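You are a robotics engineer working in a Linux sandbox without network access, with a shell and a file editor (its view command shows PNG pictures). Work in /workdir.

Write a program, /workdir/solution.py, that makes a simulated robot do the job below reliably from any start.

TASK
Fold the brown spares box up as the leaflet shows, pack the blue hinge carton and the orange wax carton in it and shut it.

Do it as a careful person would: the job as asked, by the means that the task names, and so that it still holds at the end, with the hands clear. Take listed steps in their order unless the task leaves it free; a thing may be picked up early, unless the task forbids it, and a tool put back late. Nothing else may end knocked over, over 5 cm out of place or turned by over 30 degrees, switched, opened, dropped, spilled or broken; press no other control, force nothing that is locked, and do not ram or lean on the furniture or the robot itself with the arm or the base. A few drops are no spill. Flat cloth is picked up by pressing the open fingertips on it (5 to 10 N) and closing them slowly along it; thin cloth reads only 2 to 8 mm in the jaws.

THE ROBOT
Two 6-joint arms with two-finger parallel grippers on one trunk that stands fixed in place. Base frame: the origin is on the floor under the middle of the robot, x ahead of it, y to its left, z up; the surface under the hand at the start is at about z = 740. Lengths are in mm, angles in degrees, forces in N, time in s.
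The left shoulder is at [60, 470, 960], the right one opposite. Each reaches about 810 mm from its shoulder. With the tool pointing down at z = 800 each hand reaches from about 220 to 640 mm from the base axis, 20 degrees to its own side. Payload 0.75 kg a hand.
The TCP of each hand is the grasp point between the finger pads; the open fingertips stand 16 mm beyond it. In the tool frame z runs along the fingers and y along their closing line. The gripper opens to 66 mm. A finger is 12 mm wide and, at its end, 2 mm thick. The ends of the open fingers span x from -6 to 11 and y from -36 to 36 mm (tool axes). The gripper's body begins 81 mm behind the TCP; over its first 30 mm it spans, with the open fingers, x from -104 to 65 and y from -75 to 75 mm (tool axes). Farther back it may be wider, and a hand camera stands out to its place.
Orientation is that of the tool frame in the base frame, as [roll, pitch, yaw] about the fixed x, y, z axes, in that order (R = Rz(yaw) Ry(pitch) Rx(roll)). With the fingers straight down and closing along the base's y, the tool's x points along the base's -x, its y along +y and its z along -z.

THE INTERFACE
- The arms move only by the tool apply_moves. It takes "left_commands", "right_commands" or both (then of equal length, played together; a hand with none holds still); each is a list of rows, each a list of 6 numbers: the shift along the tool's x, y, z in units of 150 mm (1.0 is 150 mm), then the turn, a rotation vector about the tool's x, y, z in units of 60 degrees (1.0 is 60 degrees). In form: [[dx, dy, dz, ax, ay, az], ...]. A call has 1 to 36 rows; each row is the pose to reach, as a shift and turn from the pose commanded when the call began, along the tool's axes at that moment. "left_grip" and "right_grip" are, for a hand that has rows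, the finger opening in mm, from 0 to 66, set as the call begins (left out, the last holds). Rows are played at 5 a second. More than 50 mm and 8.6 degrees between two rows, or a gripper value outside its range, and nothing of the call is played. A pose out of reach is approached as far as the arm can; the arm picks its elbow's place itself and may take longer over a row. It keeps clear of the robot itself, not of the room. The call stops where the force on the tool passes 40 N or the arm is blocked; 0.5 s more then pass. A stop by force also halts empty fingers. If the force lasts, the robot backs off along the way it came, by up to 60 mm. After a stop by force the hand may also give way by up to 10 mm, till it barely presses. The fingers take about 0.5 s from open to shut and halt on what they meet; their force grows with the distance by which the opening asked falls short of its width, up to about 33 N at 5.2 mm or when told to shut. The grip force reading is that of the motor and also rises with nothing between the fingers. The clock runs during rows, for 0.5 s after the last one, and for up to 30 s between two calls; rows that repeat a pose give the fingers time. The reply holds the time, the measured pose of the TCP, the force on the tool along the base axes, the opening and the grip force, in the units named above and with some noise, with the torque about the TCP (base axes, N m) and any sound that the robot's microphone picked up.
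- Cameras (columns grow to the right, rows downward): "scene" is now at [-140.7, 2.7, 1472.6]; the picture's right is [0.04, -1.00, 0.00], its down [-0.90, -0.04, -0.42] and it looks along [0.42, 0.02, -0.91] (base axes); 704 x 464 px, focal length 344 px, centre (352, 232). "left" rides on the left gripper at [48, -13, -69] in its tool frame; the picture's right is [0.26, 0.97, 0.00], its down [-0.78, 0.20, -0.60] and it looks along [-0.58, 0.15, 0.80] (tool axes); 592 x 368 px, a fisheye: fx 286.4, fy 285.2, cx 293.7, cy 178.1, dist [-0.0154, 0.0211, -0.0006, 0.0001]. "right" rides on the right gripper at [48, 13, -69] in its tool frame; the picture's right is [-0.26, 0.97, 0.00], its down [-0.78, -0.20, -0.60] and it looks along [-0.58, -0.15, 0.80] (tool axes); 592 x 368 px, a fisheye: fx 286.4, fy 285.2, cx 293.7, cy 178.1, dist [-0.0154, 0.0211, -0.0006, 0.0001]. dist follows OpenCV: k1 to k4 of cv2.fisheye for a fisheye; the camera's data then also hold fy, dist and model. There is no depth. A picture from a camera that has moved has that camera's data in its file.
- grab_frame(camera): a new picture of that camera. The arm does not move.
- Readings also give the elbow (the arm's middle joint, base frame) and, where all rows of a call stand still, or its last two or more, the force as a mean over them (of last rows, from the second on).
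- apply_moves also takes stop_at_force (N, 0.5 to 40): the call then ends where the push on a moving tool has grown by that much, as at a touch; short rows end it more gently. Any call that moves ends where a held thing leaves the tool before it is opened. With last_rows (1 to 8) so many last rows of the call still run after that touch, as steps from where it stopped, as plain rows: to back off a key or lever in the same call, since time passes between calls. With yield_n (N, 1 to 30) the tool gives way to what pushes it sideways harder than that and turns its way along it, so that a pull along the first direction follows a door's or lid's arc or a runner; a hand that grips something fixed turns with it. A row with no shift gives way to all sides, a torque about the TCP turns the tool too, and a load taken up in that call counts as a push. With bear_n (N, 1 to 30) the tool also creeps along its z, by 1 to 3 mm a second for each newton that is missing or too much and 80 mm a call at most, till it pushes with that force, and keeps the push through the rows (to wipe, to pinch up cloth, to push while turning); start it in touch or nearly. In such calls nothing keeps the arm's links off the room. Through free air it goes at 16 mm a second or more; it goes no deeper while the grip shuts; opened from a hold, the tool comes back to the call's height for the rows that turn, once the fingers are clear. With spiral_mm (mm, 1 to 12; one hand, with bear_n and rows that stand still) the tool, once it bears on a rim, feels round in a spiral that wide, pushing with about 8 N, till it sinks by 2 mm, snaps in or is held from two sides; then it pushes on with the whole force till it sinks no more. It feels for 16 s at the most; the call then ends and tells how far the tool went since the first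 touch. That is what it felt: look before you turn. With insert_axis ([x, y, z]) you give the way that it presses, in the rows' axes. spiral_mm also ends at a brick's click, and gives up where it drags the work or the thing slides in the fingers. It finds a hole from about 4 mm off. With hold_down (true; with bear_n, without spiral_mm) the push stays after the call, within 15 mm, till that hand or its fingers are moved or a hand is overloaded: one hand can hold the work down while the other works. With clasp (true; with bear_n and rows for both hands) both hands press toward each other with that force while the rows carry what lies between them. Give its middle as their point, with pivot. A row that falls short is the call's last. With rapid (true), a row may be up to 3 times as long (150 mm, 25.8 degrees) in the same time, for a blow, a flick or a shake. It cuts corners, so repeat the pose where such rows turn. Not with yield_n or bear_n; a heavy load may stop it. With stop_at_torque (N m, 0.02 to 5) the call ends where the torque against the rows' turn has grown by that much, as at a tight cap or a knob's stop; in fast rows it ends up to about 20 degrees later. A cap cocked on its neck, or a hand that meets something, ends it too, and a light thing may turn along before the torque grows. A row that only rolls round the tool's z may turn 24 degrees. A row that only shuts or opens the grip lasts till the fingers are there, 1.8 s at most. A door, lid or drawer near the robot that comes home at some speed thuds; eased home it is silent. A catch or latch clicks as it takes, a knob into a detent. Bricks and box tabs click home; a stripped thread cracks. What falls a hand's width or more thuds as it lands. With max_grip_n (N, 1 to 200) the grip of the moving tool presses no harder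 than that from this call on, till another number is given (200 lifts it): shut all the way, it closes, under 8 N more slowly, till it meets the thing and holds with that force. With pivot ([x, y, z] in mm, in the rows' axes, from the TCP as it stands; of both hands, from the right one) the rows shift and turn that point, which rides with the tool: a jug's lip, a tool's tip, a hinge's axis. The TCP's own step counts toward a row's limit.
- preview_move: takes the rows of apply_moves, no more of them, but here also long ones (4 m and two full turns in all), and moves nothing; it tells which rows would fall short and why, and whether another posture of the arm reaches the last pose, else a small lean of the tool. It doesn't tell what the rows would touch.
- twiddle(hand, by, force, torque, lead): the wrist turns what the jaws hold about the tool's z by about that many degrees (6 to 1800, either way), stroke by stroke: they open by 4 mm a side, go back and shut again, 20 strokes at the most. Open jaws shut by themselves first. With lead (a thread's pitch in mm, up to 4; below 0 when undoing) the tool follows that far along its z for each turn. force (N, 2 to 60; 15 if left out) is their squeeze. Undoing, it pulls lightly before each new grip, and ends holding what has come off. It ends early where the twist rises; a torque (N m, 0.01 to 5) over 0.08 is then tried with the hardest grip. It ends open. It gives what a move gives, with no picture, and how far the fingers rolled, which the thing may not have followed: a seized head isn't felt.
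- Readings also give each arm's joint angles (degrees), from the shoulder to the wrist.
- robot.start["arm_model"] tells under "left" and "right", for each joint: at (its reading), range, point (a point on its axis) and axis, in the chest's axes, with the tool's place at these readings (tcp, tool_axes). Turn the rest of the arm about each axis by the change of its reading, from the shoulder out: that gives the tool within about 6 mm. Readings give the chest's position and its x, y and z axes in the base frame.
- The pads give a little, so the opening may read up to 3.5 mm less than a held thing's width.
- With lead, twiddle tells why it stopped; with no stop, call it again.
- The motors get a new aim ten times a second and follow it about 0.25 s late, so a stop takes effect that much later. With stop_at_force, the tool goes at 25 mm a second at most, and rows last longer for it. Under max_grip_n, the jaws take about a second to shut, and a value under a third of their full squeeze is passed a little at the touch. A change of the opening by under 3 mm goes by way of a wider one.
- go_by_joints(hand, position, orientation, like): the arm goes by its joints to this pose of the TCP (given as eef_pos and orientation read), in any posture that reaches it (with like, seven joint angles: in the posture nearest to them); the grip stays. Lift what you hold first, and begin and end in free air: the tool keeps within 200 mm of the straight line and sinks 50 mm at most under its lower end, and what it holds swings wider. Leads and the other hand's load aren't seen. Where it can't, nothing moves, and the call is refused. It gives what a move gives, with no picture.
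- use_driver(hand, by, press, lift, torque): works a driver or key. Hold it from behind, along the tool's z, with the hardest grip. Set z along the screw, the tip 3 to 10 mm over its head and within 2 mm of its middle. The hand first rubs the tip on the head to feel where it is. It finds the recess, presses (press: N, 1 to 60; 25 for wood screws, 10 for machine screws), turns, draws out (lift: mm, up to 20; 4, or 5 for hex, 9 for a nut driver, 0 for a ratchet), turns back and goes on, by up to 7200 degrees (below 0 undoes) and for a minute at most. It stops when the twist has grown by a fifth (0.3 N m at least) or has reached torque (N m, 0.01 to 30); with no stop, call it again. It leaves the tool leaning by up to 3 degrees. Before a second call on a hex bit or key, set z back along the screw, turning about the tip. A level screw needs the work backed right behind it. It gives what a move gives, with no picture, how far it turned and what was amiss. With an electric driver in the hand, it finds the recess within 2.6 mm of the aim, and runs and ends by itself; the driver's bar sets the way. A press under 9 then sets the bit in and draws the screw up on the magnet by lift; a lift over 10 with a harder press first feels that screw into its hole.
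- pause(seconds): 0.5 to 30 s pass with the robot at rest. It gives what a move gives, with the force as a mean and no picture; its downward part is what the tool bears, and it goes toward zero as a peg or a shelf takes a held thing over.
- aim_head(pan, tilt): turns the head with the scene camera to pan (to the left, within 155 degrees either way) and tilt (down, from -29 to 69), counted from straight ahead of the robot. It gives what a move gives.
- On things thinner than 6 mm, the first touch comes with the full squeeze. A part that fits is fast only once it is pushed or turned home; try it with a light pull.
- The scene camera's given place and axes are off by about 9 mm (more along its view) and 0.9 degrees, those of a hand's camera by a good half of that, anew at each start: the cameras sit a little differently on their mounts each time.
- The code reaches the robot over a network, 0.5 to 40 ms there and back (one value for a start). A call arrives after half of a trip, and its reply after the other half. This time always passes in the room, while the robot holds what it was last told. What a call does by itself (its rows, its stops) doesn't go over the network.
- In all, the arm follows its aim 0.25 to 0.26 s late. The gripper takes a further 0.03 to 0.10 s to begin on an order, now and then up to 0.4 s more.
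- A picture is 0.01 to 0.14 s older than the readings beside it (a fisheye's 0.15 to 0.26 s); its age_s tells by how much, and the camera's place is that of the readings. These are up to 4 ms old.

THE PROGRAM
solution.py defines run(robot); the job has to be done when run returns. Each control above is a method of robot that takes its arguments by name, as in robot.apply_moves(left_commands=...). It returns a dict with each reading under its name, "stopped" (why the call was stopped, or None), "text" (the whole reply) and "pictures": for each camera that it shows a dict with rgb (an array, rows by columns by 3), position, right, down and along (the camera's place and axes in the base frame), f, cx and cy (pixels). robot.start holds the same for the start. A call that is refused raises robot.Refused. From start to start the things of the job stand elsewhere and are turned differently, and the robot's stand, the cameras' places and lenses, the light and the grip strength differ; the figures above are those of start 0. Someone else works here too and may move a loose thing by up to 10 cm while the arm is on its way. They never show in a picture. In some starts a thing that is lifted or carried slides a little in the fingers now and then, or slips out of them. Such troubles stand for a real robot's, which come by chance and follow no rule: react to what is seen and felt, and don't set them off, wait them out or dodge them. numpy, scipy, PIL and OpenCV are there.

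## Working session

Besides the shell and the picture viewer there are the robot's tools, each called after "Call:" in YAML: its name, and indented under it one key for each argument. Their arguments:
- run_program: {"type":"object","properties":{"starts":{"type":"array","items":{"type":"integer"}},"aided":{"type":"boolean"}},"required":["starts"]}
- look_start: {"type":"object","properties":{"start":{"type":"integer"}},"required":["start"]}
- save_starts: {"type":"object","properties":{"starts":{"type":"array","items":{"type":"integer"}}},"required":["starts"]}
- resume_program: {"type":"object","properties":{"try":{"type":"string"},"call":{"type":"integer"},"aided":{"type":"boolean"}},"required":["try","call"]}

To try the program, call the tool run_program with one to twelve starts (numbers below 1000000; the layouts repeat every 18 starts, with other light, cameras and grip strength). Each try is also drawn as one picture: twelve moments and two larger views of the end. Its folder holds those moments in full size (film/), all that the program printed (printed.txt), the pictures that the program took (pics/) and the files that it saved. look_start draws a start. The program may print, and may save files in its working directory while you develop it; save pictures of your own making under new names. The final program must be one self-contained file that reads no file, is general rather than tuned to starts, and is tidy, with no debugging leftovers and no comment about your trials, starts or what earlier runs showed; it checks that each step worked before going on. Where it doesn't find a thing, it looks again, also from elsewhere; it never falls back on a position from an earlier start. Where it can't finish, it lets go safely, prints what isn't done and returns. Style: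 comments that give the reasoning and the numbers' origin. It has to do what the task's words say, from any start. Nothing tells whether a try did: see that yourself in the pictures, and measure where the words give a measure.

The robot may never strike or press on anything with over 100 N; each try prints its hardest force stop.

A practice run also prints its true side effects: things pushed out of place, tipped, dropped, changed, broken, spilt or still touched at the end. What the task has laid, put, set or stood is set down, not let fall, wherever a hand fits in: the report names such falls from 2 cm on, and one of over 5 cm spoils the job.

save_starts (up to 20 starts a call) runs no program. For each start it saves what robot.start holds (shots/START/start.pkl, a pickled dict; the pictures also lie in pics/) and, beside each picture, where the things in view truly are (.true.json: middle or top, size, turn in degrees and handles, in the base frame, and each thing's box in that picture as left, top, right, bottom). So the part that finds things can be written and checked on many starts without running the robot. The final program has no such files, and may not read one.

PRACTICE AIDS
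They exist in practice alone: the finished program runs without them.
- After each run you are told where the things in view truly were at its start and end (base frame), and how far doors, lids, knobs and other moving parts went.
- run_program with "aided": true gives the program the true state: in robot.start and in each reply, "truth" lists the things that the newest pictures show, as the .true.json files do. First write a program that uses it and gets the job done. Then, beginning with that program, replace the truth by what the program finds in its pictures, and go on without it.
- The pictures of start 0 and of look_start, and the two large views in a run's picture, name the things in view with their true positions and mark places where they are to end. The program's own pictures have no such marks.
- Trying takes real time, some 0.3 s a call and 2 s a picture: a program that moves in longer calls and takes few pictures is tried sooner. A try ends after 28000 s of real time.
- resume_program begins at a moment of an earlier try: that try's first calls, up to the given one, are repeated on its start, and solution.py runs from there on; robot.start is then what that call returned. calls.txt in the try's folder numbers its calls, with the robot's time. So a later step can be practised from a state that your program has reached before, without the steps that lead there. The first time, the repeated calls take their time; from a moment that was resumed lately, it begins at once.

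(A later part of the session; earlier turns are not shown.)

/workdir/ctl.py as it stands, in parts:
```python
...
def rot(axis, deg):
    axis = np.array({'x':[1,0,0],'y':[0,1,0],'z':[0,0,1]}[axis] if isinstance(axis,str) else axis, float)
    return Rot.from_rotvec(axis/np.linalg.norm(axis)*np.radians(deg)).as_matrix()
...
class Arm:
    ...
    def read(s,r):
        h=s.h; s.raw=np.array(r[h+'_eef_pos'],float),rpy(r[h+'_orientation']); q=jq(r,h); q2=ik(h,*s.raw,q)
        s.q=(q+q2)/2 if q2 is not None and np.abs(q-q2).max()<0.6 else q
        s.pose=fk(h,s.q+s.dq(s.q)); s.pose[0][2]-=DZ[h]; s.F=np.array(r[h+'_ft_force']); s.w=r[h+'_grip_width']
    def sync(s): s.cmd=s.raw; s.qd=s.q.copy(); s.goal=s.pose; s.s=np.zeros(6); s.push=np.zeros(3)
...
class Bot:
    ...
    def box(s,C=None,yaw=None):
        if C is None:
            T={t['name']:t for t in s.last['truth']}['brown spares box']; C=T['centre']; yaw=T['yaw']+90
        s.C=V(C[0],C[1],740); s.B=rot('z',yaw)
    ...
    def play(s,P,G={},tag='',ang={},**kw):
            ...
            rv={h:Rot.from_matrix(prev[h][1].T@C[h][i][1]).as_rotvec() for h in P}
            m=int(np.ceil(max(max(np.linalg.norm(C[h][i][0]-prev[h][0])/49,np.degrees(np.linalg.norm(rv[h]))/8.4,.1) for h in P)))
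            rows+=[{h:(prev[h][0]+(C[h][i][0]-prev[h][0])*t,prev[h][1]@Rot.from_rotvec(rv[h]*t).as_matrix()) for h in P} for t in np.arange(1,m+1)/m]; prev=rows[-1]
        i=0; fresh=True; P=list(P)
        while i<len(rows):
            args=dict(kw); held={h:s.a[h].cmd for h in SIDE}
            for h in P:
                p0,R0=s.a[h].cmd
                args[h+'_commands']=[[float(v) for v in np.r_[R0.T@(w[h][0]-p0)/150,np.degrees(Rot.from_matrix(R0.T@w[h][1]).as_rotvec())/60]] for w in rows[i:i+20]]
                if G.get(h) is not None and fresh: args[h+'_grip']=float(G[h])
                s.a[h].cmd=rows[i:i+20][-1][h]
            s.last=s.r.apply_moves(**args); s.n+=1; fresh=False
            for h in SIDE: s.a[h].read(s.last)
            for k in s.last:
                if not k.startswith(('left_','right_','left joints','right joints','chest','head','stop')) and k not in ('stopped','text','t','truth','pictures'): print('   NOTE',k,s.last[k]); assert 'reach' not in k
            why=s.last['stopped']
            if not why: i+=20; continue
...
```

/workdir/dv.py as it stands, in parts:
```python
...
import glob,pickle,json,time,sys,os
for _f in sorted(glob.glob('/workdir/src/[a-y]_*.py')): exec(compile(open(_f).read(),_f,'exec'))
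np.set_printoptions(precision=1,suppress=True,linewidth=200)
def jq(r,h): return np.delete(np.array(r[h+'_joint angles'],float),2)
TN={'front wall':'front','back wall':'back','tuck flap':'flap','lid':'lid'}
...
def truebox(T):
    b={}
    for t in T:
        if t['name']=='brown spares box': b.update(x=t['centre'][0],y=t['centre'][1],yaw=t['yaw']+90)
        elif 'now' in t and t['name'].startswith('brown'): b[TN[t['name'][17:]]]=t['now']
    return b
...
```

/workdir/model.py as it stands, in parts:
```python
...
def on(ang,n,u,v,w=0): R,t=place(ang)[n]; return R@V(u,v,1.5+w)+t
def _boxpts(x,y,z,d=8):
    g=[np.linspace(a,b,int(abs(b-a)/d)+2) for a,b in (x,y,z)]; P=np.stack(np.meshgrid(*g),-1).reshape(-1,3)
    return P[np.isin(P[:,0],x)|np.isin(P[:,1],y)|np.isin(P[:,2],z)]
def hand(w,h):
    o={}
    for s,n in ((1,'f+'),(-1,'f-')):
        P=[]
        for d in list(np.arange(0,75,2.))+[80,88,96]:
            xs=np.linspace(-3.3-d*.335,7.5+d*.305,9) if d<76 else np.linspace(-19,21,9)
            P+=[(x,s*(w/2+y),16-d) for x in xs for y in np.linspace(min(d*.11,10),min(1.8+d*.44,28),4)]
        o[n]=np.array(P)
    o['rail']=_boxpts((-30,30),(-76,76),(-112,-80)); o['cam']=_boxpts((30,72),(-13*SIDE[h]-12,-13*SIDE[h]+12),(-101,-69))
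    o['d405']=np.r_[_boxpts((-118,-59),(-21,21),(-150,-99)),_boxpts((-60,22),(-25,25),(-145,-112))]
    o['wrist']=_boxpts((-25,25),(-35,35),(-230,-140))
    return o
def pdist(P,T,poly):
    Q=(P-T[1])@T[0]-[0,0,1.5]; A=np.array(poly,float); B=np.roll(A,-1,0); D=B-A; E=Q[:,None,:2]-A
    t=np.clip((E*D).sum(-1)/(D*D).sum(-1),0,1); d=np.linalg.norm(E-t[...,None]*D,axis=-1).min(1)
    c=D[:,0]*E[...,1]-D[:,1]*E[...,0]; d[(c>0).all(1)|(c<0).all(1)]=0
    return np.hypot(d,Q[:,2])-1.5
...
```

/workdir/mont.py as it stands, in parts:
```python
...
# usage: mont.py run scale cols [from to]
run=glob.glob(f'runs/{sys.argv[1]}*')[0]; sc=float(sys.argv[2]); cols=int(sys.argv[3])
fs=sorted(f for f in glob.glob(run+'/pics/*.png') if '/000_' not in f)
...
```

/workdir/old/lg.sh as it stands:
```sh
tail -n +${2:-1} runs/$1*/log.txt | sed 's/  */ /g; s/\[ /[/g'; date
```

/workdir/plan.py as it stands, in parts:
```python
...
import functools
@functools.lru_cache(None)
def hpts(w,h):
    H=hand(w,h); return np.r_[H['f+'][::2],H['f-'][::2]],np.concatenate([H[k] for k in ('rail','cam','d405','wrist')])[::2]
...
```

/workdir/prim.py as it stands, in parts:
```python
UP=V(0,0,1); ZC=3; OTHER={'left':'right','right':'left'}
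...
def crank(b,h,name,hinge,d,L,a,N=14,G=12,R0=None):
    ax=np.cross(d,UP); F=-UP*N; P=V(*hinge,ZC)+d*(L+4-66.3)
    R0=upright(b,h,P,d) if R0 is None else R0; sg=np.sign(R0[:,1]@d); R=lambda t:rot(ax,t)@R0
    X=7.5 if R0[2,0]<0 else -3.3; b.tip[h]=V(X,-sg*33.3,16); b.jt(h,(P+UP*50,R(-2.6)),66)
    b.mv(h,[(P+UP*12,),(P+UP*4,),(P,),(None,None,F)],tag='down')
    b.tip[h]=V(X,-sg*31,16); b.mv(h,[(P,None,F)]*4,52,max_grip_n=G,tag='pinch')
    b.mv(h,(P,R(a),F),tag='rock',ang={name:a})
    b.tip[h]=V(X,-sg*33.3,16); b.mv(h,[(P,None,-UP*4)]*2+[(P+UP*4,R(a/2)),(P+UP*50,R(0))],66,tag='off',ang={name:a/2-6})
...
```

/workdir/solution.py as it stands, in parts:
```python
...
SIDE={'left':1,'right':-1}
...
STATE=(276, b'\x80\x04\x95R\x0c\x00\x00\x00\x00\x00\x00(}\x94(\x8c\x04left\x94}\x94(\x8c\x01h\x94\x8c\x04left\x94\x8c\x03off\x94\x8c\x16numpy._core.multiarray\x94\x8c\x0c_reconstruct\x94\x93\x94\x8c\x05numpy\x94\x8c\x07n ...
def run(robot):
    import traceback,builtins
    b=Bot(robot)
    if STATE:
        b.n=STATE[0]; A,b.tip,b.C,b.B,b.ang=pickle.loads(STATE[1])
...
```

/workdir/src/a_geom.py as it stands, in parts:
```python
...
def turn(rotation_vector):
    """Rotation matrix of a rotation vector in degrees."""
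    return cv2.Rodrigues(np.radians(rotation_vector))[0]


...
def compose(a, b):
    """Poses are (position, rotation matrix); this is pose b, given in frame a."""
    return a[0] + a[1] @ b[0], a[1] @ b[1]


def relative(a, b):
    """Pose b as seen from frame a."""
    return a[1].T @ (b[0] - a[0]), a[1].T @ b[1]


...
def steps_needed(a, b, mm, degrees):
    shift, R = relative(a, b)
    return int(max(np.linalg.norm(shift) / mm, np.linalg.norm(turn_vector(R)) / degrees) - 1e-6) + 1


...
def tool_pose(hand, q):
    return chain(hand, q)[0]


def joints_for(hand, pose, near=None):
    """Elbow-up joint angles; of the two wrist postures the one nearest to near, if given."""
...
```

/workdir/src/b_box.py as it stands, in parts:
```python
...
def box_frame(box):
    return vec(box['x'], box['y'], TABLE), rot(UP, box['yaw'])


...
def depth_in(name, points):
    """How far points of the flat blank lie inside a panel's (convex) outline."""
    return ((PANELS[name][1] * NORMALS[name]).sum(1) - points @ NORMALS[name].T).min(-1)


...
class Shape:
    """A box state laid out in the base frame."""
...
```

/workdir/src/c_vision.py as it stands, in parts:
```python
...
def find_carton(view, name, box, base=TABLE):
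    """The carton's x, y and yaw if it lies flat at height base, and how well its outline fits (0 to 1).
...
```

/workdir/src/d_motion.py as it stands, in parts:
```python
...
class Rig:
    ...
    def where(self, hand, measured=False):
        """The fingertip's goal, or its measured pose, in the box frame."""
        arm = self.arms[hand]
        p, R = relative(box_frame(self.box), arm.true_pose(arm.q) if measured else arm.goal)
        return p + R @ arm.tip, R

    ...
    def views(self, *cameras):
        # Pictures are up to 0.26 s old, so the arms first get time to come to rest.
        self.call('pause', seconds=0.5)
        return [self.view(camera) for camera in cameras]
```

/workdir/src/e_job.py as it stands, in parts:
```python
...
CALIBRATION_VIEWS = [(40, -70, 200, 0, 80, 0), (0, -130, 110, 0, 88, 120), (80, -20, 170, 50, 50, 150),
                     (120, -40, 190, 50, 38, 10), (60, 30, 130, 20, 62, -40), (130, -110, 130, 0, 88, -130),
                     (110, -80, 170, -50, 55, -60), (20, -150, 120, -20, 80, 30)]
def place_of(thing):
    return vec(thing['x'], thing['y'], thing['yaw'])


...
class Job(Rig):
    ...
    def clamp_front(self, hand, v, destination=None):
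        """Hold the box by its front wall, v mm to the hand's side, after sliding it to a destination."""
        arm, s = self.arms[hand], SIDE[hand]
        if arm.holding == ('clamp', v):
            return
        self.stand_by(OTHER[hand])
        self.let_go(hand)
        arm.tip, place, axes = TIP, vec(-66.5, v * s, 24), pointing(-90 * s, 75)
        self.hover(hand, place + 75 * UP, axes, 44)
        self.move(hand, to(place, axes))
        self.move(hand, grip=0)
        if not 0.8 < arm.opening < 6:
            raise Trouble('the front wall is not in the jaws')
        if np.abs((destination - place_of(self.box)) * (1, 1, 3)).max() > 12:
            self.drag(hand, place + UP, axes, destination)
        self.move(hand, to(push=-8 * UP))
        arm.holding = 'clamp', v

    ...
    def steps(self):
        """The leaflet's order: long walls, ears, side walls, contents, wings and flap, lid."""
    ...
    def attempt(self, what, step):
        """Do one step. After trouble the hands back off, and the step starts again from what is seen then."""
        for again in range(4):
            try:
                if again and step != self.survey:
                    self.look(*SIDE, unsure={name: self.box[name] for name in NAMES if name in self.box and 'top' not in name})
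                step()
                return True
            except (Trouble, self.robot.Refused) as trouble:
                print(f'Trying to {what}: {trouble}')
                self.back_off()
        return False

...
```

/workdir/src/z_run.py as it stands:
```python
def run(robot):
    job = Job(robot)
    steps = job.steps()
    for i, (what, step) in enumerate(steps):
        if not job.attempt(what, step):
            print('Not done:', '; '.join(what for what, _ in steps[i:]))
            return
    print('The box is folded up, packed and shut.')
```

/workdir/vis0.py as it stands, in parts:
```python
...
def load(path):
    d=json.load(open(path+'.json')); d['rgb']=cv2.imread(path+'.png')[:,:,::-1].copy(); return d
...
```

```bash
cd /workdir && sed -i 's/vec(-66.5, v \* s, 24), pointing(-90 \* s, 75)/vec(-66.5, v * s, 24), pointing(-90 * s, 75, 180)/' src/e_job.py && mv ctl.py prim.py plan.py wrap.py mk.py mock.py lg.py flat.py vis0.py calib_fit.py old/ && cat > harness.py <<'E'
# ---- development harness (not part of the final program)
import pickle, sys, builtins, traceback, time
np.set_printoptions(precision=1, suppress=True, linewidth=200)
_f=open('log.txt','w')
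def log(*a): builtins.print(*a,file=_f,flush=True)
def print(*a): builtins.print(*a); log('PRINT',*a)
TN={'front wall':'front','back wall':'back','tuck flap':'flap','lid':'lid'}
for _s in SIDE: TN.update({f'{_s} front ear':f'{_s} front ear',f'{_s} back ear':f'{_s} back ear',f'{_s} outer wall':f'{_s} outer',f'{_s} wall top':f'{_s} top',f'{_s} inner wall':f'{_s} inner',f'{_s} lid wing':f'{_s} wing'})
def ab(k): return k if ' ' not in k else ''.join(w[0] for w in k.split())
def truebox(T):
    b={}; A=[];B=[]
    for t in T or []:
        if t['name']=='brown spares box': b.update(x=t['centre'][0],y=t['centre'][1],yaw=t['yaw']+90,tilt=t['tilt']); A.append((0,0)); B.append(t['centre'][:2])
        elif 'now' in t and t['name'].startswith('brown'):
            n=TN[t['name'][17:]]; b[n]=t['now']; a={'front':(-66.5,0),'back':(66.5,0),'left outer':(0,108.3),'right outer':(0,-108.3)}.get(n)
            if a: A.append(a); B.append(t['pivot'][:2])
    if len(A)>=3 and 'x' in b:
        A=np.array(A);B=np.array(B); a=(A-A.mean(0))@[1,1j]; c=(B-B.mean(0))@[1,1j]; y=np.degrees(np.angle((c*a.conj()).sum()))
        b['yaw']=float(np.clip(y,b['yaw']-.5,b['yaw']+.5)); b['x'],b['y']=B.mean(0)-rot(UP,b['yaw'])[:2,:2]@A.mean(0)
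    return b
class Spy:
    def __init__(s,r): s.r=r; s.n=0; s.start=r.start; s.Refused=r.Refused; s.last=r.start; s.T={}
    def __getattr__(s,k):
        def f(**a):
            o=getattr(s.r,k)(**a); s.n+=1
            if 'left_ft_force' in o: s.last=o
            s.T.update({t['name']:t for t in o.get('truth',[])})
            if o.get('stopped'): log('STOP',s.n,o['stopped'][:90])
            for key in o:
                if key=='heard' or 'reach' in key: log('NOTE',s.n,key,o[key])
            return o
        return f
def I(v): return '['+' '.join(str(int(round(x))) for x in v)+']'
class Dev(Job):
    shown={}; looks=[]; taken=[]
    def play(s,paths,**k):
        try: Job.play(s,paths,**k)
        finally:
            f=sys._getframe(1)
            tr=f.f_code.co_name=='travel'
            while f.f_code.co_name in ('move','lift','travel'): f=f.f_back
            b=truebox(s.robot.T.values()); ch={k:v for k,v in b.items() if abs(v-s.shown.get(k,0))>=(1.5 if k!='yaw' else .7)}; s.shown.update(ch)
            log(f"#{s.robot.n}{'~' if tr else ' '}{f.f_code.co_name}:{f.f_lineno-f.f_code.co_firstlineno}",*[f"{h[0].upper()}{I(s.where(h,True)[0])} e{s.where(h,True)[0]-s.where(h)[0]} F{I(rot(UP,-s.box['yaw'])@s.robot.last[h+'_ft_force'])} w{s.arms[h].opening:.1f}" for h in paths],'|',*[f'{ab(k)}={v:.0f}' for k,v in ch.items()])
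    def view(s,c):
        v=Job.view(s,c); s.taken.append(dict(n=s.robot.n,cam=c,picture=v.picture,pose=v.pose,middles=v.middles,radii=v.radii,q=s.arms[c].q if c in SIDE else None,truth=list(s.robot.T.values()),box=dict(s.box))); return v
    def look(s,*h,**k):
        i=len(s.taken); before=dict(s.box)
        try: return Job.look(s,*h,**k)
        finally:
            b=truebox(s.robot.T.values()); s.looks.append(dict(n=s.robot.n,views=(i,len(s.taken)),before=before,unsure=k.get('unsure') or {},after=dict(s.box),truth=b))
            log(f'LOOK{len(s.looks)-1} #{s.robot.n}',place_of(s.box),'err',place_of(s.box)-place_of(b) if 'x' in b else '',*[f"{ab(n)}={s.box.get(n,0):.0f}/{b.get(n,999):.0f}" for n in NAMES[1:] if n in (k.get('unsure') or {}) or abs(s.box.get(n,0)-b.get(n,s.box.get(n,0)))>5])
    def locate(s,name,views,*a):
        o=Job.locate(s,name,views,*a); t=s.robot.T.get(name); log('CARTON',name[:4],len(s.taken)-1,o and place_of(o),t and (t['centre'],t['yaw'],t['tilt']),['%.2f'%find_carton(v,name,s.box,*a)[1] for v in views]); return o
    def calibrate(s,*a):
        Job.calibrate(s,*a); b=truebox(s.robot.T.values()); log('CAL',place_of(s.box),place_of(b) if 'x' in b else '',s.scene_error)
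        for h in SIDE: log('   ',s.arms[h].errors)
def run(robot):
    r=Spy(robot); job=Dev(r); steps=job.steps(); saved={}; first=0
    if STATE:
        first,r.n,A,J=pickle.loads(STATE); vars(job).update(J)
        for h in A: vars(job.arms[h]).update(A[h])
    try:
        for i,(what,step) in enumerate(steps):
            if i<first: continue
            saved[i]=pickle.dumps((i,r.n,{h:vars(a) for h,a in job.arms.items()},{k:v for k,v in vars(job).items() if k not in ('robot','arms')}))
            log(f'STEP {i} {what} after call {r.n} t={r.last["t"]:.0f}')
            if i>=LAST: break
            if not job.attempt(what,step): print('gave up',what); break
        else: print('DONE')
    except Exception: builtins.print(traceback.format_exc()[-400:])
    pickle.dump(saved,open('saved.pkl','wb'))
    for t in job.taken: t['picture']={**t['picture'],'rgb':cv2.imencode('.png',t['picture']['rgb'])[1]}
    pickle.dump((job.taken,job.looks),open('pics.pkl','wb'))
E
cat > mk.py <<'E'
# usage: mk.py [final | LAST [run step]]
import sys,glob,pickle,re
src=''.join(open(f).read() for f in sorted(glob.glob('/workdir/src/[a-y]_*.py')))
if sys.argv[1:2]==['final']: src+=open('/workdir/src/z_run.py').read()
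else:
    st=None
    if len(sys.argv)>3:
        st=pickle.load(open(glob.glob(f'/workdir/runs/{sys.argv[2]}*')[0]+'/saved.pkl','rb'))[int(sys.argv[3])]; print('resume at call',pickle.loads(st)[1])
    src+=f'STATE={st!r}\nLAST={sys.argv[1] if len(sys.argv)>1 else 99}\n'+open('/workdir/harness.py').read()
    import os
    if os.environ.get('TRIES'): src=src.replace('for again in range(4)','for again in range(%s)'%os.environ['TRIES'])
open('/workdir/solution.py','w').write(src); compile(src,'s','exec')
E
cat > lg.py <<'E'
import sys,glob,re
# lg.py RUN [steps a:b] [v]   brief: steps, looks, notes; v: all moves but travel; vv: all
a,b=map(int,sys.argv[2].split(':')) if len(sys.argv)>2 and ':' in sys.argv[2] else (0,99); v=sys.argv[-1].count('v'); st=0
for l in open(sorted(glob.glob(f'runs/{sys.argv[1]}*'))[0]+'/log.txt'):
    l=re.sub(' +',' ',l.rstrip(' |\n')).replace('[ ','[').replace(' ]',']')
    if l.startswith('STEP'): st=int(l.split()[1])
    if not a<=st<b: continue
    if l[0]=='#':
        if v==0 or (v==1 and '~' in l and '|' not in l): continue
        l=re.sub(r'(-?\d+\.\d*)(?=[ \]].*F\[)',lambda m:str(round(float(m.group(1)))),l)
        if v==1: l=re.sub(r' F\[.*?\]','',l); l=re.sub(r'^#\d+ ?','',l)
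    print(l)
E
cat > mock.py <<'E'
"""Kinematic stand-in: checks reach, joint limits and clearances of the whole plan for a layout."""
exec(open('/workdir/dv.py').read())
from scipy.spatial import cKDTree
import functools
_m=open('/workdir/model.py').read(); exec(_m[_m.index('def _boxpts'):_m.index('def pdist')].replace('def hand(','@functools.lru_cache(None)\ndef handpts('))
def pdist(P,sh,i):
    Q=(P-sh.shifts[i])@sh.turns[i]; return np.hypot(np.maximum(-depth_in(NAMES[i],Q),0),Q[:,2]-1.5)-1.5
def here():
    f=sys._getframe(1); o=[]
    while f:
        if f.f_code.co_filename.endswith('e_job.py') or f.f_code.co_name=='travel': o.append(f'{f.f_code.co_name}:{f.f_lineno-f.f_code.co_firstlineno}')
        f=f.f_back
    return o
class Mock:
    class Refused(Exception): pass
    def __init__(s,n):
        s.start=pickle.load(open(f'/workdir/shots/{n}/start.pkl','rb')); s.T={}
        for c in ('scene','left','right'): s.T.update({t['name']:t for t in json.load(open(f'/workdir/shots/{n}/pics/000_{c}.true.json'))['things']})
        s.st=dict(s.start); s.n=s.pics=0; s.q={h:jq(s.st,h) for h in SIDE}; s.c={h:tool_pose(h,s.q[h]) for h in SIDE}; s.held={}
        s.cart={k:dict(x=s.T[k]['centre'][0],y=s.T[k]['centre'][1],yaw=s.T[k]['yaw']) for k in CARTONS}
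    def check(s,h,W):
        job=s.job; sh=Shape(job.box); w=s.st[h+'_grip_width']; p,R=s.c[h]; q=s.q[h]; free=W is not None and s.free
        def note(k,d): W[k]=min(W.get(k,99),round(float(d)))
        if q[1]>70 or q[2]>178 or q[2]<12 or q[4]>126 or q[4]<-105 or abs(q[3])>175 or abs(q[5])>175: W['limit']=q.round()
        pts={n:P@R.T+p for n,P in handpts(round(w),h).items()}
        for n,P in pts.items():
            d=np.hypot(np.maximum(P[:,0]-176,0),np.maximum(abs(P[:,2]-812)-23,0)).min()
            if d<8: note(n+'-chest',d)
            if n[0]!='f' and P[:,2].min()<748: note(n+'-table',P[:,2].min()-740)
            if P[:,0].max()>610 : note(n+'-far',610-P[:,0].max())
            for k,c in s.cart.items():
                if k in s.held: continue
                Q=(P-box_frame(c)[0])@box_frame(c)[1]-(0,0,9); d=np.linalg.norm(np.maximum(abs(Q)-CARTONS[k][1]/2,0),axis=1).min()
                if d<(4 if 'pick' in s.at or 'park' in s.at or 'pack' in s.at else 20): note(n+'-'+k[:4],d)
            if free:
                for i in range(len(NAMES)):
                    d=pdist(P,sh,i).min()
                    if d<8: note(n+'-'+NAMES[i],d)
        for k in s.held:
            c=compose(s.c[CARTONS[k][0]],s.held[k]); z=CARTONS[k][1]/2; P=_boxpts((-z[0],z[0]),(-z[1],z[1]),(0,2*z[2]))@c[1].T+c[0]
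            for i in range(1,len(NAMES)):
                d=pdist(P,sh,i).min()
                if d<6: note(k[:4]+'-'+NAMES[i],d)
        o=OTHER[h]; B=np.vstack(list(handpts(round(s.st[o+'_grip_width']),o).values()))[::3]@s.c[o][1].T+s.c[o][0]
        d=cKDTree(B).query(np.vstack(list(pts.values()))[::3],distance_upper_bound=30)[0].min()
        if d<25: note('HANDS',d)
    def finish(s,h,W):
        if W: print(' ',s.n,h[0],s.at,*[f'{k} {v}' for k,v in W.items()])
        p,R=s.c[h]; s.st[h+'_eef_pos']=list(p); s.st[h+'_orientation']=list(Rotation.from_matrix(R).as_euler('xyz',degrees=True)); s.st[h+'_joint angles']=list(np.insert(s.q[h],2,0))
    def apply_moves(s,**k):
        s.n+=1; s.st=dict(s.st); json.dumps(k); s.at=' '.join(here()[:3]); s.free=any(w in s.at for w in ('travel','pack','carry'))
        for h in SIDE:
            rows=k.get(h+'_commands'); W={}
            if rows is None: continue
            if h+'_grip' in k:
                g=k[h+'_grip']; m=k.get('max_grip_n'); name=[n for n in CARTONS if CARTONS[n][0]==h][0]
                if name in s.held: c=compose(s.c[h],s.held.pop(name)); s.cart[name]=dict(x=c[0][0],y=c[0][1],yaw=np.degrees(np.arctan2(c[1][1,0],c[1][0,0])))
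                if (g,m)==(30,20): g=CARTONS[name][1][1]; s.held[name]=relative(s.c[h],box_frame(s.cart[name]))
                s.st[h+'_grip_width']=60 if m==12 else 55.7 if (g,m)==(44,200) else max(g,1.9)
            p0,R0=s.c[h]
            for r in rows:
                c=p0+R0@np.array(r[:3])*150,R0@turn(60*np.array(r[3:])); assert steps_needed(s.c[h],c,50,8.6)==1
                q=joints_for(h,c,s.q[h])
                if np.abs(q-s.q[h]).max()>25: W['jump']=q.round()
                s.c[h]=c; s.q[h]=q; s.check(h,W)
            s.finish(h,W)
        s.st['t']+=0.5+0.2*len(k.get('left_commands') or k['right_commands']); return s.st
    def go_by_joints(s,hand,position,orientation,like):
        s.n+=1; s.at='BYJ '+' '.join(here()[:3]); s.free=True; W={}
        for q in np.linspace(s.q[hand],joints_for(hand,(np.array(position),Rotation.from_euler('xyz',orientation,degrees=True).as_matrix()),np.delete(like,2)),15):
            s.q[hand]=q; s.c[hand]=tool_pose(hand,q); s.check(hand,W)
        s.finish(hand,W); s.st['t']+=2; return s.st
    def aim_head(s,pan,tilt): s.n+=1; return s.st
    def pause(s,seconds): s.n+=1; s.st['t']+=seconds; return s.st
class Fake(Job):
    def view(s,c): s.robot.pics+=1
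    def look(s,*h,unsure=None,**k): s.box={**s.box,**(unsure or {})}; s.views('scene',*h); s.clicks+=1; return 0
    def find_blank(s): t=s.robot.T['brown spares box']; s.box=dict(x=t['centre'][0],y=t['centre'][1],yaw=t['yaw']+90); s.views('scene')
    def calibrate(s,shots,scene):
        if len(shots)<2*len(CALIBRATION_VIEWS): print('  shots',[h[0] for h,_,_ in shots])
        if os.environ.get('Q'): print(*[f'{h} {q.round()}' for h,_,q in shots],sep='\n')
    def locate(s,name,*a): return s.robot.cart[name]
    def call(s,*a,**k): s.clicks+=1; return Job.call(s,*a,**k)
if __name__=='__main__':
    last=int(sys.argv[1])
    for n in map(int,sys.argv[2:]):
        m=Mock(n); job=m.job=Fake(m); job.box=dict(x=300,y=0,yaw=0)
        for what,step in job.steps()[:last]:
            try: step()
            except Trouble as e: print('  TROUBLE',what,e)
        print('layout',n,m.n,'calls',m.pics,'pics',round(m.st['t']),'s')
E
time python3 mock.py 99 3
```

```text
  81 l let_go:9 start_wall:5 HANDS 22
  115 l press:8 fold_back:14 cam-blue 3 f+-blue 20 f--blue 19
  116 r travel:13 fold_back:18 d405-far -39
  117 r travel:13 fold_back:18 d405-far -41 rail-far -16 f+-far -4
  118 r travel:13 fold_back:18 f+-far -8 rail-far -18 cam-far -24
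  119 r fold_back:19 cam-far -25
  120 r fold_back:22 cam-far -13
  121 r fold_back:23 cam-far -5
  126 l let_go:9 fold_back:30 cam-blue 12
  133 l press:8 fold_back:38 cam-blue 6
  136 l let_go:9 fold_back:41 cam-blue 12
  149 l travel:13 fold_ears:23 rail-far -13
  150 l fold_ears:24 rail-far -12
  198 r raise_side:17 HANDS 20
  232 l raise_side:17 HANDS 20
  247 r let_go:6 stand_by:3 pack:6 f+-front 0 f+-right top 8 f+-right inner 8 f--front -1 f--right top 8
  248 r let_go:7 stand_by:3 pack:6 f+-right top 8 f+-right inner 8
  262 l pack:16 f+-floor 8 f--floor 7
  263 l pack:17 f+-blue 4 f+-floor 8 f--floor 7 f--left top 7 f--left inner 7
  280 r pack:17 f--oran 4
  289 l clamp_front:9 fold_flap:3 f--blue 7
  312 r travel:13 stand_by:5 fold_wing:25 f--right wing 2
  316 l travel:13 stand_by:5 clamp_front:5 rail-flap 2
  318 r travel:13 hover:3 clamp_front:8 f+-right wing 6 rail-flap 1
  319 r travel:13 hover:3 clamp_front:8 rail-flap 1
  333 l travel:13 stand_by:5 fold_wing:25 f+-left wing 2
  337 r travel:13 stand_by:5 shut_lid:12 rail-flap 2 f+-flap 8
  353 r travel:13 stand_by:5 shut_lid:32 f--flap -1 rail-flap 6 f--right wing 2
layout 3 354 calls 93 pics 675 s
real	0m14.605s
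user	0m14.681s
sys	0m0.036s
```

```bash
cd /workdir && ls && wc -l src/*.py && cat src/a_geom.py
```

```text
calib.pkl
dv.py
harness.py
kin.py
lg.py
mk.py
mock.py
model.py
mont.py
old
pics
runs
shots
solution.py
src
start0
t.py
t2.py
t3.py
v
  152 src/a_geom.py
  128 src/b_box.py
  279 src/c_vision.py
  192 src/d_motion.py
  734 src/e_job.py
    8 src/z_run.py
 1493 total
from functools import partial

import cv2
import numpy as np
from scipy.ndimage import map_coordinates
from scipy.optimize import least_squares, minimize
from scipy.spatial.transform import Rotation

# ----------------------------------------------------------------------------- geometry

TABLE = 740.0                       # height of the work surface, from the task sheet
SIDE = {'left': 1, 'right': -1}
OTHER = {'left': 'right', 'right': 'left'}


def vec(*numbers):
    return np.array(numbers, float)


X, Y, UP = np.eye(3)


def sin(degrees):
    return np.sin(np.radians(degrees))


def cos(degrees):
    return np.cos(np.radians(degrees))


def unit(v):
    return v / (np.linalg.norm(v, axis=-1, keepdims=True) + 1e-12)


def turn(rotation_vector):
    """Rotation matrix of a rotation vector in degrees."""
    return cv2.Rodrigues(np.radians(rotation_vector))[0]


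def turn_vector(R):
    return Rotation.from_matrix(R).as_rotvec(degrees=True)


def rot(axis, degrees):
    return turn(unit(axis) * degrees)


def compose(a, b):
    """Poses are (position, rotation matrix); this is pose b, given in frame a."""
    return a[0] + a[1] @ b[0], a[1] @ b[1]


def relative(a, b):
    """Pose b as seen from frame a."""
    return a[1].T @ (b[0] - a[0]), a[1].T @ b[1]


def nudged(pose, change):
    """The pose shifted and turned by six numbers along its own axes."""
    return compose(pose, (change[:3], turn(change[3:6])))


def between(a, b, t):
    return a[0] + (b[0] - a[0]) * t, a[1] @ turn(turn_vector(a[1].T @ b[1]) * t)


def steps_needed(a, b, mm, degrees):
    shift, R = relative(a, b)
    return int(max(np.linalg.norm(shift) / mm, np.linalg.norm(turn_vector(R)) / degrees) - 1e-6) + 1


def arc(start, end, step=12):
    """Angles from just after start up to end, at most step apart."""
    return np.linspace(start, end, int(abs(end - start) / step) + 2)[1:]


class Trouble(Exception):
    """A step did not work out."""


# ----------------------------------------------------------------------------- arm kinematics
# Link lengths are those of robot.start['arm_model']. The robot lists seven joint angles, of
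# which the third never moves; the six others are used here.

TOOL_AXES = np.array([[0, 0, 1.], [0, 1, 0], [-1, 0, 0]])     # tool axes with a straight wrist
UPPER_ARM, FOREARM, HAND = vec(60, 0, 300), 300., 199.8


def shoulder(hand):
    return vec(60, 470 * SIDE[hand], 960)


def chain(hand, q):
    """The tool's pose, and the axis of each joint with a point on it."""
    s = SIDE[hand]
    base = rot(UP, -s * q[0])
    upper = base @ rot(Y, q[1])
    fore = upper @ rot(Y, q[2] - 90)
    rolled = fore @ rot(X, -s * q[3])
    bent = rolled @ rot(Y, q[4])
    elbow = shoulder(hand) + upper @ UPPER_ARM
    wrist = elbow + fore[:, 0] * FOREARM
    pose = wrist + bent[:, 0] * HAND, bent @ rot(X, -s * q[5]) @ TOOL_AXES
    axes = [-s * UP, base[:, 1], base[:, 1], -s * fore[:, 0], rolled[:, 1], -s * bent[:, 0]]
    return pose, np.array(axes), np.array([shoulder(hand)] * 2 + [elbow] + [wrist] * 3)


def tool_pose(hand, q):
    return chain(hand, q)[0]


def joints_for(hand, pose, near=None):
    """Elbow-up joint angles; of the two wrist postures the one nearest to near, if given."""
    s = SIDE[hand]
    wrist = pose[0] - HAND * pose[1][:, 2] - shoulder(hand)
    d, a, b = np.linalg.norm(wrist), np.linalg.norm(UPPER_ARM), FOREARM
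    if d >= a + b:
        raise Trouble(f'the {hand} hand cannot reach {pose[0].round()}')
    yaw, rise = np.degrees([np.arctan2(wrist[1], wrist[0]), np.arcsin(wrist[2] / d)])
    upper = rise + np.degrees(np.arccos((a * a + d * d - b * b) / (2 * a * d)))
    fore = rise - np.degrees(np.arccos((b * b + d * d - a * a) / (2 * b * d)))
    lean = 90 - upper - np.degrees(np.arctan2(UPPER_ARM[0], UPPER_ARM[2]))
    M = (rot(UP, yaw) @ rot(Y, -fore)).T @ pose[1] @ TOOL_AXES.T
    roll, bend, spin = np.degrees([np.arctan2(M[1, 0], -M[2, 0]), np.arccos(np.clip(M[0, 0], -1, 1)),
                                   np.arctan2(M[0, 1], M[0, 2])])
    q = vec(-s * yaw, lean, 90 - fore - lean, -s * roll, bend, -s * spin)
    flipped = (q * vec(1, 1, 1, 1, -1, 1) + vec(180, 180, 180, 0, 180, 0)) % 360 - 180
    return q if near is None or np.abs(q - near).sum() < np.abs(flipped - near).sum() else flipped


def weight_torques(hand, q):
    """Torque of the arm's weight on each joint in N m, with rough masses for its three links."""
    pose, axes, points = chain(hand, q)
    links = [(0.8, points[1] + 0.7 * (points[2] - points[1]), 2),
             (0.85, points[2] + 0.6 * (points[3] - points[2]), 3),
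             (0.9, points[3] + 0.45 * (pose[0] - points[3]), 5)]
    levers = sum(kg * (middle - points) * (np.arange(6) < carried_by)[:, None] for kg, middle, carried_by in links)
    return 0.00981 * (levers[:, 0] * axes[:, 1] - levers[:, 1] * axes[:, 0])


def arm_spheres(hand, q, opening):
    """Spheres (x, y, z, radius) that cover the arm, to tell what it hides in a picture."""
    (p, R), _, points = chain(hand, q)
    fingers = [(2, k * (opening / 2 + 0.27 * d), 16 - d, 9 + 0.32 * d) for k in (1, -1) for d in (0, 12, 26, 42, 60, 80)]
    body = [(0, -50, -96, 42), (0, 0, -96, 42), (0, 50, -96, 42), (50, -13 * SIDE[hand], -85, 30),
            (-88, 0, -125, 47), (0, 0, -150, 50), (0, 0, -200, 50)]
    spheres = [(*(p + R @ part[:3]), part[3]) for part in fingers + body]
    for a, b in ((points[1], points[2]), (points[2], points[3])):
        spheres += [(*middle, 45) for middle in np.linspace(a, b, 7)]
    return np.array(spheres)
```

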